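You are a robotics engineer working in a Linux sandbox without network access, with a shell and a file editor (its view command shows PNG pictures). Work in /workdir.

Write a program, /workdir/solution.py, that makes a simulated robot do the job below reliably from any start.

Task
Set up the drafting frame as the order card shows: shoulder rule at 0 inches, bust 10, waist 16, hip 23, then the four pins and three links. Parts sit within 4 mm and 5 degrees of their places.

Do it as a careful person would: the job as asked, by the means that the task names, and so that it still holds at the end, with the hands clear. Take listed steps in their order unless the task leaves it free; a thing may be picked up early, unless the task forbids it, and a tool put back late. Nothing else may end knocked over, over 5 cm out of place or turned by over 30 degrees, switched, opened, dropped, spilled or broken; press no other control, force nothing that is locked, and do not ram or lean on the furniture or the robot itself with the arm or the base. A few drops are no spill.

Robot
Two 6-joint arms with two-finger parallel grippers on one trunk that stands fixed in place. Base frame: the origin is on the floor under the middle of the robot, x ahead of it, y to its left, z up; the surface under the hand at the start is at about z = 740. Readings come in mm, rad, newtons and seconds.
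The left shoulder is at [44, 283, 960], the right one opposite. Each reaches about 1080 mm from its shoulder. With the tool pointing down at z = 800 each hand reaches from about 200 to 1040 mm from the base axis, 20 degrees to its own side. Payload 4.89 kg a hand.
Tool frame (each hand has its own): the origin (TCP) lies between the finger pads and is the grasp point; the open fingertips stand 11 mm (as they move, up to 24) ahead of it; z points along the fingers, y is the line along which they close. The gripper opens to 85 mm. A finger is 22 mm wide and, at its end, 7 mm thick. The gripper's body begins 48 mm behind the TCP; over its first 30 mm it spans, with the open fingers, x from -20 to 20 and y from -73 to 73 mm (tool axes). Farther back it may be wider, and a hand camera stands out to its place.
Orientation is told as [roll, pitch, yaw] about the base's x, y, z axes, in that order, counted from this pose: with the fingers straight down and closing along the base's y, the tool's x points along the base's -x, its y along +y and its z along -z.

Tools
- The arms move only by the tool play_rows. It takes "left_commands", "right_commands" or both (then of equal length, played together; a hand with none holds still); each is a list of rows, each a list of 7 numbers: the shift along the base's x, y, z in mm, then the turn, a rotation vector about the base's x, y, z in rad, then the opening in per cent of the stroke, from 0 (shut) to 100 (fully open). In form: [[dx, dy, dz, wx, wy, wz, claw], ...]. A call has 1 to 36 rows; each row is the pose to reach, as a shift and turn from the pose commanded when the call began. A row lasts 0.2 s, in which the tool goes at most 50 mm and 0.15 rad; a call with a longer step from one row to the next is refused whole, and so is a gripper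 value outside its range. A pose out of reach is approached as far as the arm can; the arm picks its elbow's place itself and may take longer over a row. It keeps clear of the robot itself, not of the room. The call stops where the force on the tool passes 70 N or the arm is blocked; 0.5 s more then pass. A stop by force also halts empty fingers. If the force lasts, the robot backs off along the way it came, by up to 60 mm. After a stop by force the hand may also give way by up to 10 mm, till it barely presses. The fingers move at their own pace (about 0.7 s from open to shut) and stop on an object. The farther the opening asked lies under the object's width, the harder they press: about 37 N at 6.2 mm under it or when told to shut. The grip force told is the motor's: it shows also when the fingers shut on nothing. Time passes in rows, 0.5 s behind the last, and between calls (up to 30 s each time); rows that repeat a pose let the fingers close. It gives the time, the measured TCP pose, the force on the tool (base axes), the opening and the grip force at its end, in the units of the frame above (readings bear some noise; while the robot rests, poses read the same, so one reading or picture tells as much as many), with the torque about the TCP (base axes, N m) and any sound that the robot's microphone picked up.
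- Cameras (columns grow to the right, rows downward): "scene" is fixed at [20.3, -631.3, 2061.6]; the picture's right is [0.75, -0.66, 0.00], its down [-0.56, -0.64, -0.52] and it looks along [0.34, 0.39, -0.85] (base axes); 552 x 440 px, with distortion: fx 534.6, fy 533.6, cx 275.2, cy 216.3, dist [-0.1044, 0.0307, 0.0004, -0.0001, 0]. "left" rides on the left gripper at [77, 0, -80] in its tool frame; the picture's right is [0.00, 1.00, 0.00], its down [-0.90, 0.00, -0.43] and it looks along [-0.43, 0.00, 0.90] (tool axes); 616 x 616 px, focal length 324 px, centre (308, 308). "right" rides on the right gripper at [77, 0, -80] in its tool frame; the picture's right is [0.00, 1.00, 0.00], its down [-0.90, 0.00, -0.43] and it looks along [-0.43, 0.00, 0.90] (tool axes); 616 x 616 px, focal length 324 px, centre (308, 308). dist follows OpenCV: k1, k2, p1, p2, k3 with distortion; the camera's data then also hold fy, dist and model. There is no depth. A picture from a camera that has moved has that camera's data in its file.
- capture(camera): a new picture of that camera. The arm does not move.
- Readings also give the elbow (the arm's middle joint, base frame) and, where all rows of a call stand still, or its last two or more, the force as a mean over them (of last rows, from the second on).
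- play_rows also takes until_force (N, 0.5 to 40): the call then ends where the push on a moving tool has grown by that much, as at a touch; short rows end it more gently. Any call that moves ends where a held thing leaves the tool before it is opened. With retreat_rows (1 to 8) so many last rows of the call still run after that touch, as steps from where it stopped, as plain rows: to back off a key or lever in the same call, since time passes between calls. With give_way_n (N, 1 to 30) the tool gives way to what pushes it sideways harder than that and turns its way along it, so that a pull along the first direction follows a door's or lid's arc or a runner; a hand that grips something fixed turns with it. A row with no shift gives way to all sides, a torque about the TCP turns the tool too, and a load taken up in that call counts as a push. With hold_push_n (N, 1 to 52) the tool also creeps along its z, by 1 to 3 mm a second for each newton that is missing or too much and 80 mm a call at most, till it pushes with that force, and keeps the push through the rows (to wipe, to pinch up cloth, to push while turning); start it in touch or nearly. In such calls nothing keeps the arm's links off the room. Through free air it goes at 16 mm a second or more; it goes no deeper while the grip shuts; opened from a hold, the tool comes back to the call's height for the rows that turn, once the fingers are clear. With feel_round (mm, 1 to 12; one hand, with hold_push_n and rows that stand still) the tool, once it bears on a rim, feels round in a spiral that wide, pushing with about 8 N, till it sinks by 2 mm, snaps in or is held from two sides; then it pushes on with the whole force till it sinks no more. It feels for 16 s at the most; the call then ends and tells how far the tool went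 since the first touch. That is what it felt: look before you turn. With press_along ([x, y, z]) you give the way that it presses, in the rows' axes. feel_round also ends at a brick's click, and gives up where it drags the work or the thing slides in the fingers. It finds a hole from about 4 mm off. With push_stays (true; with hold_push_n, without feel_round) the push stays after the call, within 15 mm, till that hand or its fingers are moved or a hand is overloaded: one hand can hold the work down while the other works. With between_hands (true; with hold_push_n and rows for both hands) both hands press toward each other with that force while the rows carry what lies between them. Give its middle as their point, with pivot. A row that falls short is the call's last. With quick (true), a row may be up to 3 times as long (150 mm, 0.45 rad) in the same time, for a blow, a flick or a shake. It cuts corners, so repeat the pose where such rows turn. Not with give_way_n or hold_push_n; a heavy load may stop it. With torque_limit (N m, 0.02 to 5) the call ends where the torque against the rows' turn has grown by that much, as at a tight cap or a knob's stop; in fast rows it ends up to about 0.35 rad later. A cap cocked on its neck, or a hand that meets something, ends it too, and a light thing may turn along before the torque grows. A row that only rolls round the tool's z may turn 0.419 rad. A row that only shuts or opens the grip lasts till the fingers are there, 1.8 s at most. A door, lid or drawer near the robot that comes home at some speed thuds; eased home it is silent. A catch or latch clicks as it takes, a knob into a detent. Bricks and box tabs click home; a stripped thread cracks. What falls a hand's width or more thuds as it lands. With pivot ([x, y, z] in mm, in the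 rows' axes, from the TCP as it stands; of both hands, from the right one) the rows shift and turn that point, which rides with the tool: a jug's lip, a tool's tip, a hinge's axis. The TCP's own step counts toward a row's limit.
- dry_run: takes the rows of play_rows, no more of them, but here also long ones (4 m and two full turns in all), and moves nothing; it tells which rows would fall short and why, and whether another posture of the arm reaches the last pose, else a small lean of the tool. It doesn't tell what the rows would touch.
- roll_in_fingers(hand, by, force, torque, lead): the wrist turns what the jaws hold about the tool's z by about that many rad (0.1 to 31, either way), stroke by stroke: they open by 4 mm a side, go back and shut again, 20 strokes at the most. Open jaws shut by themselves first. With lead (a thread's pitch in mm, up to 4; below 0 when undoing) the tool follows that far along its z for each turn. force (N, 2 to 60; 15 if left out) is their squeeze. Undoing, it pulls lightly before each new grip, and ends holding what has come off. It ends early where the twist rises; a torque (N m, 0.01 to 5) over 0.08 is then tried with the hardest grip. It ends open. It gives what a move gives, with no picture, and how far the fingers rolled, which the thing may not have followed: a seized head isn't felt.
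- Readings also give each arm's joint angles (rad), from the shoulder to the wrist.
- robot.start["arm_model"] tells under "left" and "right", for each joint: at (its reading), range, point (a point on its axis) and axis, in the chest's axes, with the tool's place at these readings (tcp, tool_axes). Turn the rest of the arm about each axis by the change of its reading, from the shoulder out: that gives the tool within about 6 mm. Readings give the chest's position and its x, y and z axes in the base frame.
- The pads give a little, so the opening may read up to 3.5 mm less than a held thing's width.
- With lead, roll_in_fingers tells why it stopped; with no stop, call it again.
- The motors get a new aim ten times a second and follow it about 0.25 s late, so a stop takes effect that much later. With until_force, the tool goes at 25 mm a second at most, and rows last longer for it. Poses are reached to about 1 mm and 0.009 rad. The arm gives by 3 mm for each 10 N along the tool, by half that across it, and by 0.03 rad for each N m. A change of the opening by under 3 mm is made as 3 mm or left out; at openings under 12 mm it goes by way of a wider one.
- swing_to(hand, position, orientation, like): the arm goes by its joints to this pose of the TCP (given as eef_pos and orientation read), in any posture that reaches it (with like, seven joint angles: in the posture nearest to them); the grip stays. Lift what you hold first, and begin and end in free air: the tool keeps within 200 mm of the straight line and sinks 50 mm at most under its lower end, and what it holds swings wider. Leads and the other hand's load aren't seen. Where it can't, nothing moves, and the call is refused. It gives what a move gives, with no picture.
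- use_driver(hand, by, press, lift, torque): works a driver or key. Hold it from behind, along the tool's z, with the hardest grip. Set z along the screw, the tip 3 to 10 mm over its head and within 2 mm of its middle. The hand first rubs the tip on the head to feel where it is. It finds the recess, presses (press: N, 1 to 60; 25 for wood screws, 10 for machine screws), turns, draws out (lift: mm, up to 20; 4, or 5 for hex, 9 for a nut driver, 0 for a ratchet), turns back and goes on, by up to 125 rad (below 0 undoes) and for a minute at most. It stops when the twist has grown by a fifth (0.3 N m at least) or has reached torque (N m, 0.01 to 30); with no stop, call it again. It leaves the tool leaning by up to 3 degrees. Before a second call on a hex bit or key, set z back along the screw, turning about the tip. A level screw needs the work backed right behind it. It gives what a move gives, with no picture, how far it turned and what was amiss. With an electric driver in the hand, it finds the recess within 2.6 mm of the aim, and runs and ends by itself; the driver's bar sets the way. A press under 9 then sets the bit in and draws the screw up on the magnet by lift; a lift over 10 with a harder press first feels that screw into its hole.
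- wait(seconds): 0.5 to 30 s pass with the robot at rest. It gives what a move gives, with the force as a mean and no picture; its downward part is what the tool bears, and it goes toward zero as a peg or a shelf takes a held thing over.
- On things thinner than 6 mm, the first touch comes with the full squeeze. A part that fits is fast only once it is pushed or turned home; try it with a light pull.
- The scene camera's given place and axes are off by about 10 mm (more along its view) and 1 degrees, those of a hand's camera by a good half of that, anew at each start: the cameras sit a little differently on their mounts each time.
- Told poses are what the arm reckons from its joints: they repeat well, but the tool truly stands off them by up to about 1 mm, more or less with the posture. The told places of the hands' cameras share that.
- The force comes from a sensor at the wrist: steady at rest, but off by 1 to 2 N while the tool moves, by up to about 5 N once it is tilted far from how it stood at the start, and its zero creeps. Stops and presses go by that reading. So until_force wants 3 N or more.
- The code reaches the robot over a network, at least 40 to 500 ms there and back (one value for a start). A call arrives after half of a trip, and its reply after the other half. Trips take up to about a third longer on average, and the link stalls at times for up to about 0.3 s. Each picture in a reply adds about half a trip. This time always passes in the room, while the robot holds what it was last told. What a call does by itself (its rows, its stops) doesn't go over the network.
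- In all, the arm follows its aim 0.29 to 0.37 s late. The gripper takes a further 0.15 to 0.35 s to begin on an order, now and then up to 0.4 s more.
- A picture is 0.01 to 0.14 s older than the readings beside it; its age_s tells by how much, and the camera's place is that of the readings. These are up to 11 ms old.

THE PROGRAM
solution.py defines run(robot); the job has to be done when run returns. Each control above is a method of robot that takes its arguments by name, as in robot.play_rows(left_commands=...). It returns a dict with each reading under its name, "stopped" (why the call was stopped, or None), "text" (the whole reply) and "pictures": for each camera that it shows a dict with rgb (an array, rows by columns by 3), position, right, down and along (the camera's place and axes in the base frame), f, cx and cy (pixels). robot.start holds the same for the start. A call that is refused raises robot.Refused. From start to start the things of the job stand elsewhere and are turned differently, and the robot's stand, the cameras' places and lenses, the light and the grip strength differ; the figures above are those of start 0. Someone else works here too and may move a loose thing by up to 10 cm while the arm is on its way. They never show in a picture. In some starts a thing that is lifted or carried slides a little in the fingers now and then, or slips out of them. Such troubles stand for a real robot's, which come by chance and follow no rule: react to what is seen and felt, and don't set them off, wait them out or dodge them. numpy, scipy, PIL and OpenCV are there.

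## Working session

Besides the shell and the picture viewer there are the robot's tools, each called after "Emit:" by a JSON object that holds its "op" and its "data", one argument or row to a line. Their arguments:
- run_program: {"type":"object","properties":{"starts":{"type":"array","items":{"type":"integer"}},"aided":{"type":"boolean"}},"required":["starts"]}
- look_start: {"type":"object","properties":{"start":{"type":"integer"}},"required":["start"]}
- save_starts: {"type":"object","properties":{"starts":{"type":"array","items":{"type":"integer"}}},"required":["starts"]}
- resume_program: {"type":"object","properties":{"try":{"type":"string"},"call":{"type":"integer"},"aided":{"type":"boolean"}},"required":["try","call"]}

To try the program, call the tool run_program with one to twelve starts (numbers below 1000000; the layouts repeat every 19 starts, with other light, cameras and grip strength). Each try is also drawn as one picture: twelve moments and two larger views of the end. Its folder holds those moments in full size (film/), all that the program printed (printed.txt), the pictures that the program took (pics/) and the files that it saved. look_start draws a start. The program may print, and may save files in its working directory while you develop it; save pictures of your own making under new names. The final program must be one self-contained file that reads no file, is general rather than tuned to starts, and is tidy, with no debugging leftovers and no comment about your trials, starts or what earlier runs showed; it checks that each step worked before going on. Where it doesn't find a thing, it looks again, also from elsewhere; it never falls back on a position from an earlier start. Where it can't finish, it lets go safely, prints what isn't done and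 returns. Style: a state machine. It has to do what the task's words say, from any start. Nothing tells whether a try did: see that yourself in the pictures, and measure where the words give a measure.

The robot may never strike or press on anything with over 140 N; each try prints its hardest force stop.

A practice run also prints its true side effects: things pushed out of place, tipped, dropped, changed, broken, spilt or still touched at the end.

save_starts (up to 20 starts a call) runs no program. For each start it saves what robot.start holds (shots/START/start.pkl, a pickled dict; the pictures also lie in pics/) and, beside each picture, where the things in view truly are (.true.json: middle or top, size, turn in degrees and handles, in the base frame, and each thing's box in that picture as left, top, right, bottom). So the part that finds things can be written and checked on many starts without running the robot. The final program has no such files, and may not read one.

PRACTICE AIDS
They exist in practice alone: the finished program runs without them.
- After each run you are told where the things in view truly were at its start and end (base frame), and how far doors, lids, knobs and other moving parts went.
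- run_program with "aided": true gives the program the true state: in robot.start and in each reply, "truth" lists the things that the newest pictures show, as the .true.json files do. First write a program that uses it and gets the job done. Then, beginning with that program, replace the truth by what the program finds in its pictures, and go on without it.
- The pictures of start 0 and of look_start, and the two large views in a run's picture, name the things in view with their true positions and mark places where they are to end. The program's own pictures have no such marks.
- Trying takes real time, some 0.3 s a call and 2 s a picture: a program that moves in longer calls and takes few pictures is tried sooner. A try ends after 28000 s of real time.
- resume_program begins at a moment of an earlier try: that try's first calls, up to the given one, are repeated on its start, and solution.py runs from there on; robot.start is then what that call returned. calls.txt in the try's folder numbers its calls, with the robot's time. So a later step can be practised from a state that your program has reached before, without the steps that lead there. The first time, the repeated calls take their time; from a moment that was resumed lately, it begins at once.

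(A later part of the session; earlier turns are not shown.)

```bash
        for name, (corners, pixels) in zip(("shaft", "collar", "shaft"), hulls):
            if len(corners) < 3 or not view.project(moved(pose, corners))[1].min() > 10:
                continue
            spans = np.roll(corners, -1, axis=0) - corners
            lengths = np.linalg.norm(np.roll(pixels, -1, axis=0) - pixels, axis=1)
            along = np.interp(np.arange(0.5, lengths.sum(), 2.0), np.r_[0, lengths.cumsum()],
                              np.arange(len(corners) + 1))
            index = np.minimum(along.astype(int), len(corners) - 1)
            points = corners[index] + spans[index] * (along - index)[:, None]
            outward = unit(np.cross(spans[index], points - eye))
            outward *= np.sign(np.sum(outward * (points - corners.mean(axis=0)), axis=1))[:, None]
            free = np.array([all(cv2.pointPolygonTest(other, (float(u), float(v)), True) < -1.5
                                 for _, other in hulls if other is not pixels)
                             for u, v in view.project(moved(pose, points))[0]], bool)
            shown.append(Edge(name, points[free], unit(spans[index])[free], outward[free], edge_of(is_yellow)))
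        return shown

    def boxes(self, pose):
        return [Box(pose, np.array([PIN_RADIUS, PIN_RADIUS, PIN_COLLAR])),
                Box(pose @ shift(z=(PIN_LONG - PIN_SHORT) / 2), np.array([3, 3, (PIN_LONG + PIN_SHORT) / 2]))]


def rule_shape(colour):
    holes = [hole_edge("hole", x, 0, RULE_SIZE[2] / 2, darker_inside)
             for x in (*RULE_STUD_HOLES, *RULE_PIN_HOLES.values())]
    test = brighter_inside if colour is is_white else edge_of(colour)
    return Slab(RULE_SIZE, colour, test, holes, use_foot=False)


def link_shape(span):
    slots = [hole_edge("slot", way * span / 2, 0, LINK_HEIGHT / 2, any_edge, stretch=3.0) for way in (-1, 1)]
    return Slab((span + 2 * LINK_OVERHANG, LINK_WIDTH, LINK_HEIGHT), is_dark, link_edge, slots, corner=5.0)


def tray_shape(size, holes=()):
    marks = [hole_edge("hole", x, y, size[2] / 2, darker_inside) for x, y in holes]
    return Slab(size, is_tray, edge_of(is_wood), marks)


RULE_COLOURS = {"shoulder": is_white, "bust": is_yellow, "waist": is_green, "hip": is_blue}
PIN = PinShape()
ROUGH_BOARD, BOARD = BoardShape(ticks=False), BoardShape(ticks=True)
RULE_TRAY, LINK_TRAY = tray_shape(RULE_TRAY_SIZE), tray_shape(LINK_TRAY_SIZE, LINK_TRAY_HOLES)


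# ------------------------------------------------------------------ fitting shapes to pictures

Traces = namedtuple("Traces", "names points normals targets found scale")


def trace_edges(shape, pose, view, reach, blockers):
    """Look across each visible edge point, up to reach mm, for the edge in the picture."""
    edges = [edge for edge in shape.edges(view, pose) if len(edge.points)]
    if not edges:
        return None
    owner = np.concatenate([np.full(len(edge.points), n) for n, edge in enumerate(edges)])
    points = moved(pose, np.vstack([edge.points for edge in edges]))
    visible = view.sees(points) & ~hidden_by(blockers, view.eye, points)
    if visible.sum() < 4:
        return None
    owner, points = owner[visible], points[visible]
    pixels, depth = view.project(points)
    along, out = (view.project(points + 0.2 * np.vstack(ways)[visible] @ pose[:3, :3].T)[0] - pixels
                  for ways in ([edge.tangents for edge in edges], [edge.outward for edge in edges]))
    normals = unit(along[:, ::-1] * (1, -1))
    normals *= np.where(np.sum(normals * out, axis=1) < 0, -1, 1)[:, None]
    scale = view.focal / depth
    limit = np.clip(reach * scale, 2.0, 45.0)[:, None]
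    steps = np.arange(-2 * int(limit.max()) - 7, 2 * int(limit.max()) + 8) / 2
    colours = sampled(view.image, pixels[:, None] + steps[None, :, None] * normals[:, None])
    change = np.linalg.norm(colours[:, 6:-2] - colours[:, 2:-6], axis=-1)
    inner, outer, steps = colours[:, :-8], colours[:, 8:], steps[4:-4]
    fitting = np.zeros(change.shape)
    for number in np.unique(owner):
        fitting[owner == number] = edges[number].test(inner[owner == number], outer[owner == number])
    contrast = change / (np.linalg.norm(inner + outer, axis=-1) / 2 + 40)
    peak = np.zeros(change.shape, bool)
    peak[:, 1:-1] = (change[:, 1:-1] >= change[:, :-2]) & (change[:, 1:-1] > change[:, 2:])
    usable = peak & (contrast > 0.05) & (fitting > 0.1) & (np.abs(steps) <= limit)
    merit = usable * np.sqrt(contrast) * fitting * np.exp(-0.7 * (steps / limit) ** 2)
    best, each = np.clip(merit.argmax(axis=1), 1, len(steps) - 2), np.arange(len(points))
    before, top, after = (change[each, best + k] for k in (-1, 0, 1))
    offset = steps[best] + np.clip(0.25 * (before - after) / np.minimum(before - 2 * top + after, -1e-6), -1, 1)
    names = np.array([edge.name for edge in edges])[owner]
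    return Traces(names, moved(inverse(pose), points), normals, pixels + offset[:, None] * normals,
                  merit.max(axis=1) > 0, scale)


def edge_errors(traces, pose, view):
    pixels, depth = view.project(moved(pose, traces.points))
    return np.sum(traces.normals * (pixels - traces.targets), axis=1), pixels, depth


class Fit:
    """A fitted pose, with the edge points in each view that bear it out."""

    def __init__(self, pose, names, hits, view_numbers):
        self.pose, self.names, self.hits, self.view_numbers = pose, names, hits, view_numbers

    def pick(self, name, view):
        return (((self.names == name) if name else True)
                & ((self.view_numbers == view) if view is not None else np.ones(len(self.hits), bool)))

    def seen(self, name=None, view=None):
        return int(self.pick(name, view).sum())

    def support(self, name=None, view=None):
        return float(self.hits[self.pick(name, view)].sum() / max(self.seen(name, view), 1))


def fit(shape, views, guess, spread, reach, blockers=(), pivot=None, start=None):
    """Fit a shape's edges to the views.

    spread: how far off the guess may be, along and about the axes of the pivot frame.
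    reach: how far off the edges may lie at first.  start: a pose to begin from, if not the guess.
    """
    pivot = guess if pivot is None else pivot
    within = inverse(pivot) @ guess
    away = np.eye(4) if start is None else inverse(pivot) @ start @ inverse(within)
    step = np.r_[place_of(away), turn_between(np.eye(4), away)]
    stiffness = 1 / np.square(spread)
    pose = pivot @ twist(step) @ within
    reaches = [reach * 0.55 ** k for k in range(8) if reach * 0.55 ** k > 1.0] + [1.0, 1.0]
    for reach in reaches:
        traced = [(number, view, traces) for number, view in enumerate(views)
                  for traces in [trace_edges(shape, pose, view, reach, blockers)] if traces]
        for share in (1.5, 0.9, 0.6):
            normal, gradient = np.diag(stiffness), stiffness * step
            for _, view, traces in traced:
                error, pixels, depth = edge_errors(traces, pose, view)
                cut = share * np.maximum(reach * traces.scale, 2.5)
                weight = traces.found * np.clip(1 - (error / cut) ** 2, 0, 1) ** 2
                inward = -np.sum(traces.normals * (pixels - view.centre), axis=1)
                pull = np.column_stack([view.focal * traces.normals, inward]) / depth[:, None]
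                pull = pull @ view.pose[:3, :3].T @ pivot[:3, :3]
                lever = moved(inverse(pivot) @ pose, traces.points) - step[:3]
                rows = np.hstack([pull, np.cross(lever, pull)])
                normal = normal + rows.T @ (rows * weight[:, None])
                gradient = gradient + rows.T @ (weight * error)
            step = step - np.linalg.solve(normal, gradient)
            pose = pivot @ twist(step) @ within
    names, hits, numbers = [np.array([], str)], [np.array([], bool)], [np.array([], int)]
    for number, view, traces in traced:
        names.append(traces.names)
        hits.append(traces.found & (np.abs(edge_errors(traces, pose, view)[0]) < np.maximum(0.6 * traces.scale, 1.1)))
        numbers.append(np.full(len(traces.names), number))
    return Fit(pose, np.concatenate(names), np.concatenate(hits), np.concatenate(numbers))

EOF
cat > c_arm.py <<'EOF'

# ------------------------------------------------------------------ the arms

class Arm:
    """One arm: its reach, its moves and its camera."""

    def __init__(self, robot, side):
        self.robot, self.side = robot, side
        self.reading = robot.start
        self.opening = FULL_GAP
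        self.correction = np.eye(4)
        self.offset = np.zeros(3)
        self.aim = self.told_pose()
        model = robot.start["arm_model"][side]
        points = np.array(model["point"]) + robot.start["chest position"]
        across = np.array(model["axis"][1])

        def span(first, second):
            way = points[second] - points[first]
            return np.linalg.norm(way - across * (way @ across))

        self.base = points[0]
        self.sideways = (points[5] - points[0]) @ across
        self.upper_arm, self.forearm, self.wrist = span(1, 3), span(3, 4), span(5, 6)
        self.tool_length = 100 + np.linalg.norm(np.array(model["tcp"]) - model["point"][6])

    # What the arm reads

    def told_pose(self):
        pose = shift(*self.reading[self.side + "_eef_pos"])
        pose[:3, :3] = Rotation.from_euler("xyz", self.reading[self.side + "_orientation"]).as_matrix()
        return pose @ DOWN

    def pose(self):
        """The tool's pose in the frame in which this arm's pictures are measured."""
        return shift(*self.offset) @ self.told_pose()

    def gap(self):
        return self.reading[self.side + "_finger_gap"]

    def force(self):
        return np.array(self.reading[self.side + "_contact_force"])

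    def look(self):
        """Take a picture.  The told places of tool and camera are averaged against their noise."""
        view = View(self.robot.capture(camera=self.side)["pictures"][self.side], self.gap())
        self.offset = (place_of(view.tool) - place_of(self.told_pose())) / 2
        view.told[:3, 3] -= self.offset
        view.remount(self.correction)
        return view

    # What the arm can reach

    def posture(self, pose):
        """The reach to spare (mm), the last joint's angle, the wrist's height and its skew."""
        along = pose[:3, 2]
        wrist = place_of(pose) - self.tool_length * along
        out = wrist - self.base
        azimuth = (np.arctan2(out[1], out[0])
                   - np.arcsin(np.clip(self.sideways / np.hypot(*out[:2]), -1, 1)))
        across = np.array([-np.sin(azimuth), np.cos(azimuth), 0])
        link = unit(np.cross(along, across))
        out = out - self.wrist * link - self.sideways * across
        roll = np.arctan2(np.cross(link, -pose[:3, 0]) @ -along, link @ -pose[:3, 0])
        spare = min(self.upper_arm + self.forearm - np.linalg.norm(out), np.linalg.norm(out) - 250)
        return spare, roll, self.base[2] + out[2], abs(along @ across)

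    def spare_reach(self, pose):
        """The reach to spare at a pose; below 0 where a joint or the wrist's height forbids it."""
        spare, roll, height, skew = self.posture(pose)
        return spare if abs(roll) < 2.9 and height > NOMINAL_TABLE + 125 and skew < 0.93 else -1.0

    def yaw_and_tilt(self, pose):
        """An orientation as a tilt (rotation vector) after a yaw within the last joint's range."""
        axis = np.cross([0, 0, -1], pose[:3, 2])
        tilt = unit(axis) * np.arccos(np.clip(-pose[2, 2], -1, 1))
        yaw = heading(twist([0, 0, 0, *-tilt]) @ pose @ DOWN)
        out = place_of(pose) - self.base
        near = np.arctan2(out[1], out[0]) + self.posture(pose)[1]
        return near + wrapped(yaw - near), tilt

    # Moving

    def play(self, poses, **options):
        """Go through poses, one a row.  Returns why the arm stopped early, or None."""
        poses = [shift(*-self.offset) @ pose for pose in poses]
        while poses:
            rows, turned = [], 0.0
            for before, pose in zip([self.aim] + poses, poses[:36]):
                turned += np.linalg.norm(turn_between(before, pose))
                if turned < 2.9:
                    rows.append([*(place_of(pose) - place_of(self.aim)), *turn_between(self.aim, pose),
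                                 100 * self.opening / FULL_GAP])
            self.reading = self.robot.play_rows(**{self.side + "_commands": np.array(rows).tolist()}, **options)
            way, poses = [self.aim] + poses[:len(rows)], poses[len(rows):]
            here = self.told_pose()
            self.aim = way[-1]
            if self.reading["stopped"] or distance(self.aim, here) > 8:
                stages = [blend(a, b, share) for a, b in zip(way, way[1:]) for share in np.linspace(0, 1, 11)]
                self.aim = min(stages, key=lambda stage: distance(stage, here)
                               + 100 * np.linalg.norm(turn_between(stage, here)))
                if distance(self.aim, here) > 2:
                    self.aim = placed_at(self.aim, place_of(here))
                return self.reading["stopped"] or "fell short"
        return None

    def follow(self, way, speed=45.0, turn_speed=0.13, **options):
        """Go along a list of poses at a speed (mm and rad a row), easing in and out."""
        way = [shift(*self.offset) @ self.aim] + list(way)
        rows = np.cumsum([0] + [max(distance(a, b) / speed, np.linalg.norm(turn_between(a, b)) / turn_speed, 1e-6)
                                for a, b in zip(way, way[1:])])
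        count = int(np.ceil(rows[-1])) + (rows[-1] > 2)
        pace = np.ones(count)
        if rows[-1] > 2:
            pace[[0, -1]] = 0.5
        stops = np.interp(pace.cumsum() / pace.sum() * rows[-1], rows, np.arange(len(way)))
        index = np.minimum(stops.astype(int), len(way) - 2)
        return self.play([blend(way[i], way[i + 1], stop - i) for i, stop in zip(index, stops)], **options)

    def go(self, pose, speed=45.0, **options):
        return self.follow([pose], speed, **options)

    def feel(self, pose, force):
        """Go slowly toward a pose until the push grows by a force.  True if it touched."""
        return bool(self.go(pose, speed=4.0, until_force=force))

    def trim(self):
        """In free air: take part of the difference between aim and reading as lasting."""
        self.aim = blend(self.aim, self.told_pose(), 0.35)

    def settle(self, pose, points, tolerance):
        """Bring points of the tool frame to their level places at a pose, in spite of joint friction."""
        self.go(pose, speed=10.0)
        for attempt in range(4):
            error = np.linalg.norm((moved(self.pose(), points) - moved(pose, points))[:, :2], axis=1).max()
            if error < tolerance * (1 + 0.2 * attempt) or self.reading["stopped"]:
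                return
            self.trim()
            loosened = raised(pose, 4) @ twist([1, 1, 0, *(0.012 * (-1) ** attempt * np.ones(3))])
            self.play([loosened, loosened, pose])

    def set_gap(self, gap):
        if abs(gap - self.opening) > 0.5:
            self.opening = gap
            self.play([shift(*self.offset) @ self.aim] * 2)

    def view_pose(self, target, range_, yaw=0.0, lean=-10 * DEGREE, roll=0.0, above=15 * DEGREE):
        """A reachable pose that shows a target at a range, so far above the picture's middle."""
        out = unit((np.asarray(target) - self.base) * (1, 1, 0))
        for nearer, stretch in itertools.product((1.0, 0.8), np.arange(0, 46, 7.5) * DEGREE):
            tool = (twist([0, 0, 0, *(stretch * np.cross(out, [0, 0, 1]))])
                    @ pointing_down(yaw, lean) @ spin("x", roll))
            sight = moved(CAMERA_MOUNT, nearer * range_ * np.array([0, -np.sin(above), np.cos(above)]))
            tool = placed_at(tool, target - moved(tool, sight))
            if self.spare_reach(tool) > 15:
                return tool
        return None

EOF
cd /workdir && python3 - <<'EOF'
exec(open('src/a_geometry.py').read()+open('src/b_vision.py').read()+open('src/c_arm.py').read())
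import pickle,glob
np.set_printoptions(suppress=True,precision=3,linewidth=200)
class R: start=pickle.load(open('shots/0/start.pkl','rb'))
for h in ('left','right'):
    a=Arm(R,h); print(a.base,a.sideways,a.upper_arm,a.forearm,a.wrist,a.tool_length)
    for k in (0,3,5):
        d=pickle.load(open(f'runs/003_start0/cal_{h}_{k}.pkl','rb')); a.reading=d['r']
        q=d['r'][h+'_joint angles']
        print(np.array(a.posture(a.pose())), 817.2-np.sqrt(425**2+392.2**2+2*425*392.2*np.cos(q[3])), q[6], a.yaw_and_tilt(a.pose()))
print(a.posture(shift(958.9,-300.4,899.5)@DOWN), len(hand_points(30)[0]))
he=pickle.load(open('tmp/he0.pkl','rb'))
from mont import mont
ims=[]
for h in ('left','right'):
    for g in (100,70,38,19):
        d=pickle.load(open(f'runs/003_start0/grip_{h}_{g}.pkl','rb'))
        v=View(d['pic'],d['r'][h+'_finger_gap']); v.remount(twist(he[h][:6]),margin=0)
        im=(255*(d['pic']['rgb'][:,:,::-1]/255)**0.6).astype(np.uint8).copy()
        im[cv2.morphologyEx(v.open,cv2.MORPH_GRADIENT,np.ones((2,2)))>0]=(0,0,255); ims.append(im[300:])
mont(ims,'tmp/a.png',3)
EOF
```

```text
[ 59.9 419.9 959.9] -133.96787999999998 424.9470812759231 391.9816062962398 141.42932828635014 242.00003521126322
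[ 183.54     0.139 1156.873    0.069] 153.2501045738568 0.14 (np.float64(-0.0015433013788938021), array([-0.001,  0.449,  0.   ]))
[ 166.241    0.781 1184.139    0.007] 136.32609742526677 0.78 (np.float64(0.5534787298245045), array([0.088, 0.411, 0.   ]))
[ 277.031   -0.956 1098.6      0.245] 239.52257958424286 -0.956 (np.float64(-1.3000000000000003), array([0.289, 0.08 , 0.   ]))
[  59.9 -420.1  959.9] 134.05148000000003 425.01495103388925 391.9652150013884 141.49950485306752 242.10003518648404
[ 152.884   -0.247 1155.556    0.118] 121.80243123815922 0.248 (np.float64(-0.0024545948134663265), array([0.003, 0.447, 0.   ]))
[ 215.855   -0.743 1130.882    0.405] 313.372244321503 0.742 (np.float64(-0.6440599179104555), array([0.413, 0.068, 0.   ]))
[ 227.722    0.837 1102.693    0.221] 190.50257045837134 -0.838 (np.float64(1.3012443223713404), array([-0.288,  0.085,  0.   ]))
(np.float64(39.96405725691761), np.float64(0.015981509974763358), np.float64(1141.600035186484), np.float64(0.0)) 1630
```

View /workdir/tmp/a.png

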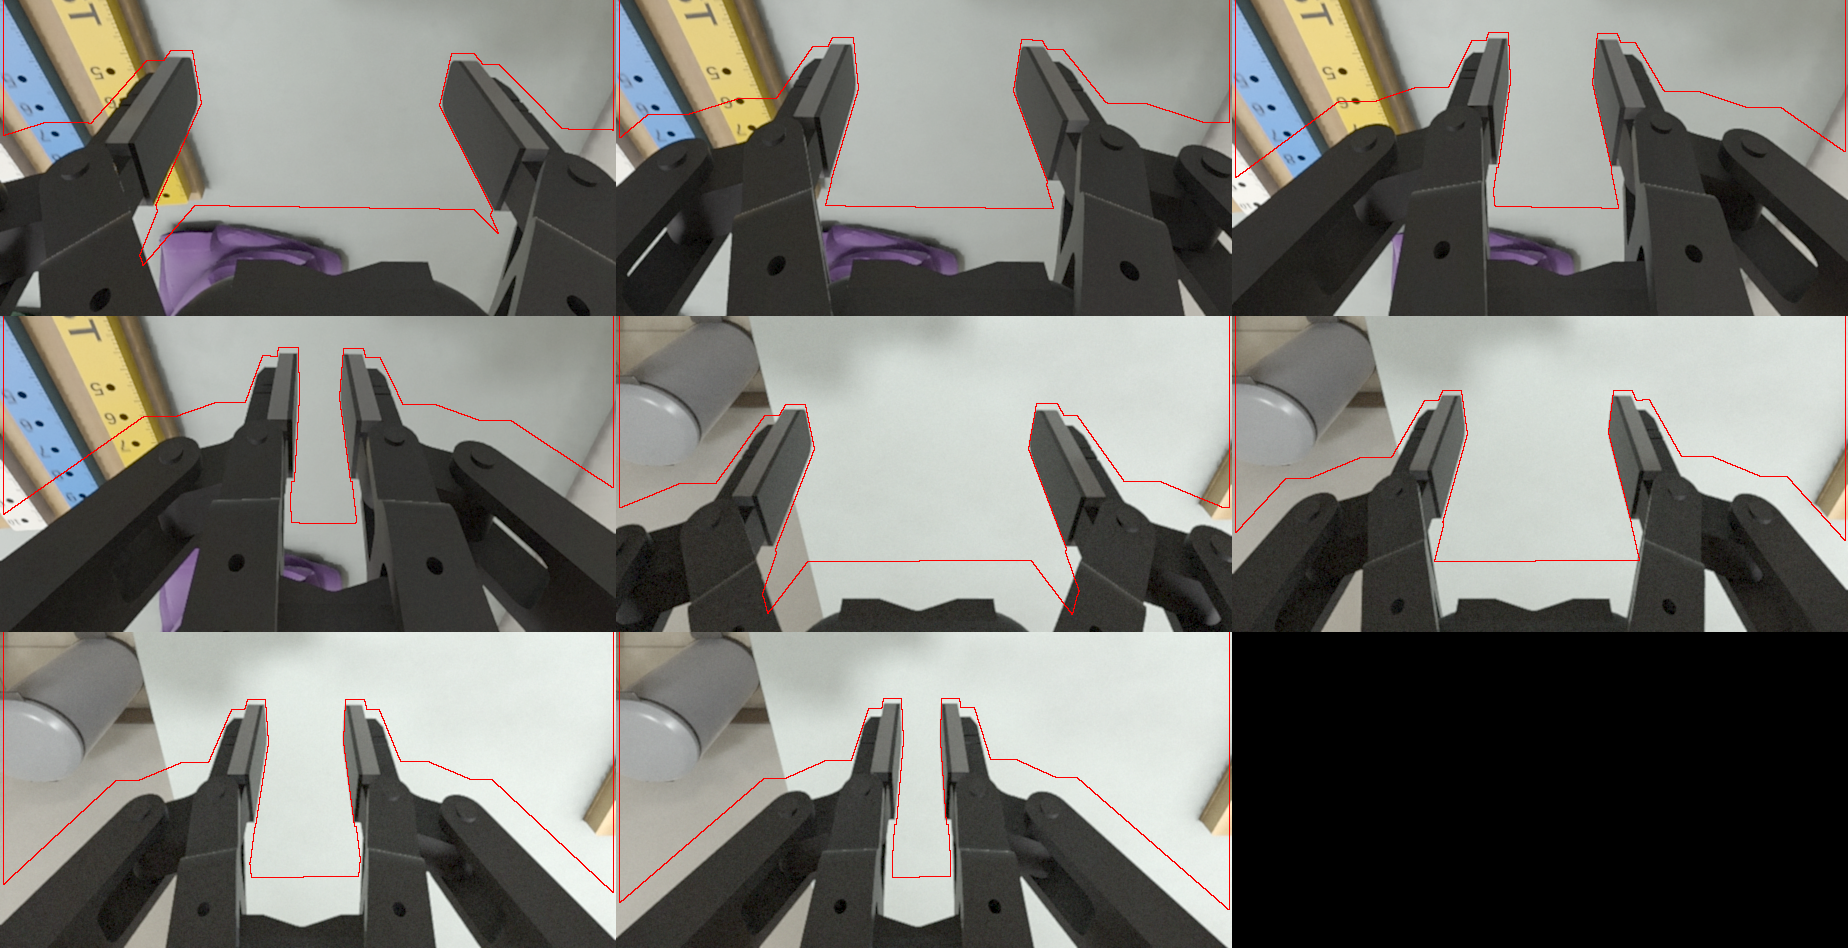

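```bash
cd /workdir && ls -la . src runs && cat src/a_geometry.py
```

```text
.:
total 108
drwxr-xr-x  8 agent agent  4096 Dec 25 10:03 .
drwxr-xr-x 22 root  root   4096 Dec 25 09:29 ..
-rw-r--r--  1 agent agent 26458 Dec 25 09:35 all_truth.txt
-rw-r--r--  1 agent agent  1638 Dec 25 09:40 base.py
-rw-r--r--  1 agent agent   874 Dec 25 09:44 m1.py
-rw-r--r--  1 agent agent  1276 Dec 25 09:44 m2.py
-rw-r--r--  1 agent agent   630 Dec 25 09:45 m3.py
-rw-r--r--  1 agent agent   853 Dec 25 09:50 m4.py
-rw-r--r--  1 agent agent  1209 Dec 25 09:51 m5.py
-rw-r--r--  1 agent agent   546 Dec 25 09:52 m6.py
-rw-r--r--  1 agent agent  2088 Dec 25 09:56 m7.py
-rw-r--r--  1 agent agent   915 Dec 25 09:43 mont.py
drwxr-xr-x  2 agent agent  4096 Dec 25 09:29 pics
-rw-r--r--  1 agent agent  5177 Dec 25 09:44 proto.py
drwxr-xr-x  5 agent agent  4096 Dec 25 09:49 runs
drwxr-xr-x 21 agent agent  4096 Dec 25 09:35 shots
-rw-r--r--  1 agent agent  2892 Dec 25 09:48 solution.py
drwxr-xr-x  2 agent agent  4096 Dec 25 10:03 src
drwxr-xr-x  3 agent agent  4096 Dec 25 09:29 start0
drwxr-xr-x  2 agent agent  4096 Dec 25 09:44 tmp

runs:
total 20
drwxr-xr-x 5 agent agent 4096 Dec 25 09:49 .
drwxr-xr-x 8 agent agent 4096 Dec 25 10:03 ..
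drwxr-xr-x 4 agent agent 4096 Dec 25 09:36 002_start0
drwxr-xr-x 4 agent agent 4096 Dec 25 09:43 003_start0
drwxr-xr-x 4 agent agent 4096 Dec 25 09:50 004_start0

src:
total 48
drwxr-xr-x 2 agent agent  4096 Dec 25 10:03 .
drwxr-xr-x 8 agent agent  4096 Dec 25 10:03 ..
-rw-r--r-- 1 agent agent  7347 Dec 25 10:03 a_geometry.py
-rw-r--r-- 1 agent agent 24411 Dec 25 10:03 b_vision.py
-rw-r--r-- 1 agent agent  7719 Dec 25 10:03 c_arm.py
"""Set up the drafting frame: four rules on their studs, four pins, three links.

Lengths are in mm and angles in rad.  A pose is a 4 x 4 matrix in the base frame.
The board's own x runs along the rules, away from the robot; its y runs to the left.
"""
import functools
import itertools
from collections import namedtuple

import cv2
import numpy as np
from scipy.optimize import least_squares
from scipy.spatial.transform import Rotation

INCH = 25.4
DEGREE = np.pi / 180

# The order card: each rule's inch mark on the board and the hole that takes its pin,
# then the links with the rules that they join and the layer in which they lie.
RULE_ORDER = (("shoulder", 0, 7), ("bust", 10, 9), ("waist", 16, 7), ("hip", 23, 10))
LINK_ORDER = (("long", "shoulder", "bust", 0), ("medium", "waist", "hip", 0),
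              ("short", "bust", "waist", 1))

NOMINAL_TABLE = 740.0
BOARD_SIZE = (355.0, 665.0, 14.0)
CLOTH_X, CLOTH_Y = (-95.4, 174.5), (-325.5, 314.6)
SCALE_X, SCALE_Y = (-175.5, -157.4), (-304.8, 304.8)
STUD_X, STUD_HEIGHT = (-146.4, -108.3), 15.0
RULE_SIZE = (327.0, 32.0, 10.0)
RULE_STUD_HOLES = (-153.8, -115.7)
RULE_PIN_HOLES = {n: -103.0 + n * INCH for n in range(5, 11)}
HOLE_RADIUS = 3.2
LINK_WIDTH, LINK_HEIGHT, LINK_OVERHANG = 20.0, 9.0, 14.0
PIN_SHORT, PIN_COLLAR, PIN_LONG, PIN_RADIUS = 14.5, 5.5, 28.5, 8.0
RULE_TRAY_SIZE, LINK_TRAY_SIZE = (350.0, 230.0, 12.0), (310.0, 190.0, 16.0)
LINK_TRAY_HOLES = [(x, -68.0) for x in (-120.0, -60.0, 0.0, 60.0)]


# ------------------------------------------------------------------ poses

def shift(x=0.0, y=0.0, z=0.0):
    pose = np.eye(4)
    pose[:3, 3] = x, y, z
    return pose


def twist(step):
    """The pose made of a shift and a rotation vector."""
    pose = shift(*step[:3])
    pose[:3, :3] = cv2.Rodrigues(np.array(step[3:], float))[0]
    return pose


def spin(axis, angle):
    return twist([0, 0, 0] + [angle * (axis == name) for name in "xyz"])


def inverse(pose):
    back = np.eye(4)
    back[:3, :3] = pose[:3, :3].T
    back[:3, 3] = -pose[:3, 3] @ pose[:3, :3]
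    return back


def moved(pose, points):
    return np.asarray(points, float) @ pose[:3, :3].T + pose[:3, 3]


def place_of(pose):
    return pose[:3, 3].copy()


def placed_at(pose, point):
    """The same orientation at another place."""
    pose = pose.copy()
    pose[:3, 3] = point
    return pose


def raised(pose, height):
    return shift(z=height) @ pose


def turn_between(first, second):
    return Rotation.from_matrix(second[:3, :3] @ first[:3, :3].T).as_rotvec()


def blend(first, second, share):
    turn = twist([0, 0, 0, *(share * turn_between(first, second))])
    return placed_at(turn @ first, (1 - share) * place_of(first) + share * place_of(second))


def heading(pose):
    return np.arctan2(pose[1, 0], pose[0, 0])


def levelled(pose):
    return shift(*place_of(pose)) @ spin("z", heading(pose))


def wrapped(angle):
    return (angle + np.pi) % (2 * np.pi) - np.pi


def unit(vectors):
    return vectors / np.maximum(np.linalg.norm(vectors, axis=-1, keepdims=True), 1e-9)


def distance(first, second):
    return float(np.linalg.norm(place_of(first) - place_of(second)))


def ramp(value, zero, one):
    return np.clip((value - zero) / (one - zero), 0, 1)


def station_y(inches):
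    return (11.5 - inches) * INCH


Box = namedtuple("Box", "pose half")


def depth_outside(boxes, points, wider=0.0):
    """How far each point lies outside the nearest box (below 0 inside one)."""
    least = np.full(len(points), 1e3)
    for box in boxes:
        local = (points - box.pose[:3, 3]) @ box.pose[:3, :3]
        grown = box.half + wider * (np.abs(box.pose[2, :3]) < 0.7)
        least = np.minimum(least, (np.abs(local) - grown).max(axis=1))
    return least


def hidden_by(boxes, eye, points):
    """Which points cannot be seen from the eye because a box is in between."""
    ends = points - 1.5 * unit(points - eye)
    hidden = np.zeros(len(points), bool)
    for box in boxes:
        back = inverse(box.pose)
        start = moved(back, eye)
        way = moved(back, ends) - start
        way[np.abs(way) < 1e-9] = 1e-9
        low, high = (-box.half - start) / way, (box.half - start) / way
        enter, leave = np.minimum(low, high).max(axis=1), np.maximum(low, high).min(axis=1)
        hidden |= (enter < leave) & (enter < 1) & (leave > 0)
    return hidden


# ------------------------------------------------------------------ the hand

DOWN = np.diag([-1.0, 1.0, -1.0, 1.0])
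CAMERA_MOUNT = shift(76.8, 0, -80.5) @ spin("y", -25.5 * DEGREE) @ spin("z", np.pi / 2)
FULL_GAP = 85.0
PAD_HALF = 11.0


def pointing_down(yaw=0.0, lean=0.0):
    """A tool orientation; with a lean above 0 the fingers point away from the camera."""
    return spin("z", yaw) @ spin("y", -lean) @ DOWN


def fingertip(gap):
    """How far the fingertips stand ahead of the TCP."""
    return float(np.interp(gap, (0, 16, 32, 51, 68, 85), (23.7, 24.0, 23.3, 21.0, 17.0, 10.8)))


def frustum(front, back):
    """The corners of a solid between two rectangles, each (x from, x to, y from, y to, z)."""
    return np.array([[[(x, y, face[4]) for y in face[2:4]] for x in face[:2]]
                     for face in (front, back)], float)


def hand_solids(gap):
    """The hand as convex solids in the tool frame, each with the room that it should keep."""
    tip, pad = fingertip(gap), gap / 2
    elbow_y, elbow_z = np.interp(gap, (0, 32, 85), (61, 67, 68)), np.interp(gap, (0, 32, 85), (-62, -72, -90))
    finger = [
        (frustum((-11, 11, pad, pad + 7, tip), (-11, 11, pad, pad + 7, tip - 38)), 0.8),
        (frustum((-11, 11, pad + 7, pad + 12, tip - 6), (-11, 11, pad + 7, pad + 14, tip - 40)), 1.0),
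        (frustum((-15, 15, pad + 1, pad + 20, tip - 36), (-16, 16, pad + 1, pad + 33, tip - 46)), 3.0),
        (frustum((-19, 19, pad + 1, pad + 33, tip - 46), (-19, 19, 5, elbow_y, elbow_z)), 4.0),
    ]
    body = [
        (frustum((-19, 19, -22, 22, -46), (-19, 19, -42, 42, -85)), 4.0),
        (frustum((-38, 38, -16, 16, -100), (-42, 42, -18, 18, -290)), 5.0),
        (frustum((-16, 16, -38, 38, -100), (-18, 18, -42, 42, -290)), 5.0),
        (frustum((-55, -30, -20, 20, -80), (-55, -30, -20, 20, -120)), 5.0),
        (frustum((62, 92, -18, 18, -82), (62, 100, -18, 18, -114)), 6.0),
    ]
    return finger + [(corners * (1, -1, 1), room) for corners, room in finger] + body


def surface_points(corners, spacing):
    """Points all over the faces of an eight-cornered solid."""
    points, on_face = corners, np.zeros((1, 1, 1), bool)
    for axis in range(3):
        first, last = np.take(points, [0], axis), np.take(points, [1], axis)
        count = int(np.linalg.norm(last - first, axis=-1).max() / spacing) + 2
        share = np.linspace(0, 1, count).reshape([-1 if k == axis else 1 for k in range(4)])
        points = first + share * (last - first)
        on_face = on_face | (share[..., 0] % 1 == 0)
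    return points[on_face]


@functools.lru_cache(maxsize=None)
def hand_points(gap):
    """Points on the hand in the tool frame, and the room that each should keep."""
    groups = [(surface_points(corners, 6.0 if room < 2 else 13.0), room)
              for corners, room in hand_solids(gap)]
    return (np.vstack([points for points, _ in groups]),
            np.concatenate([np.full(len(points), room) for points, room in groups]))
```

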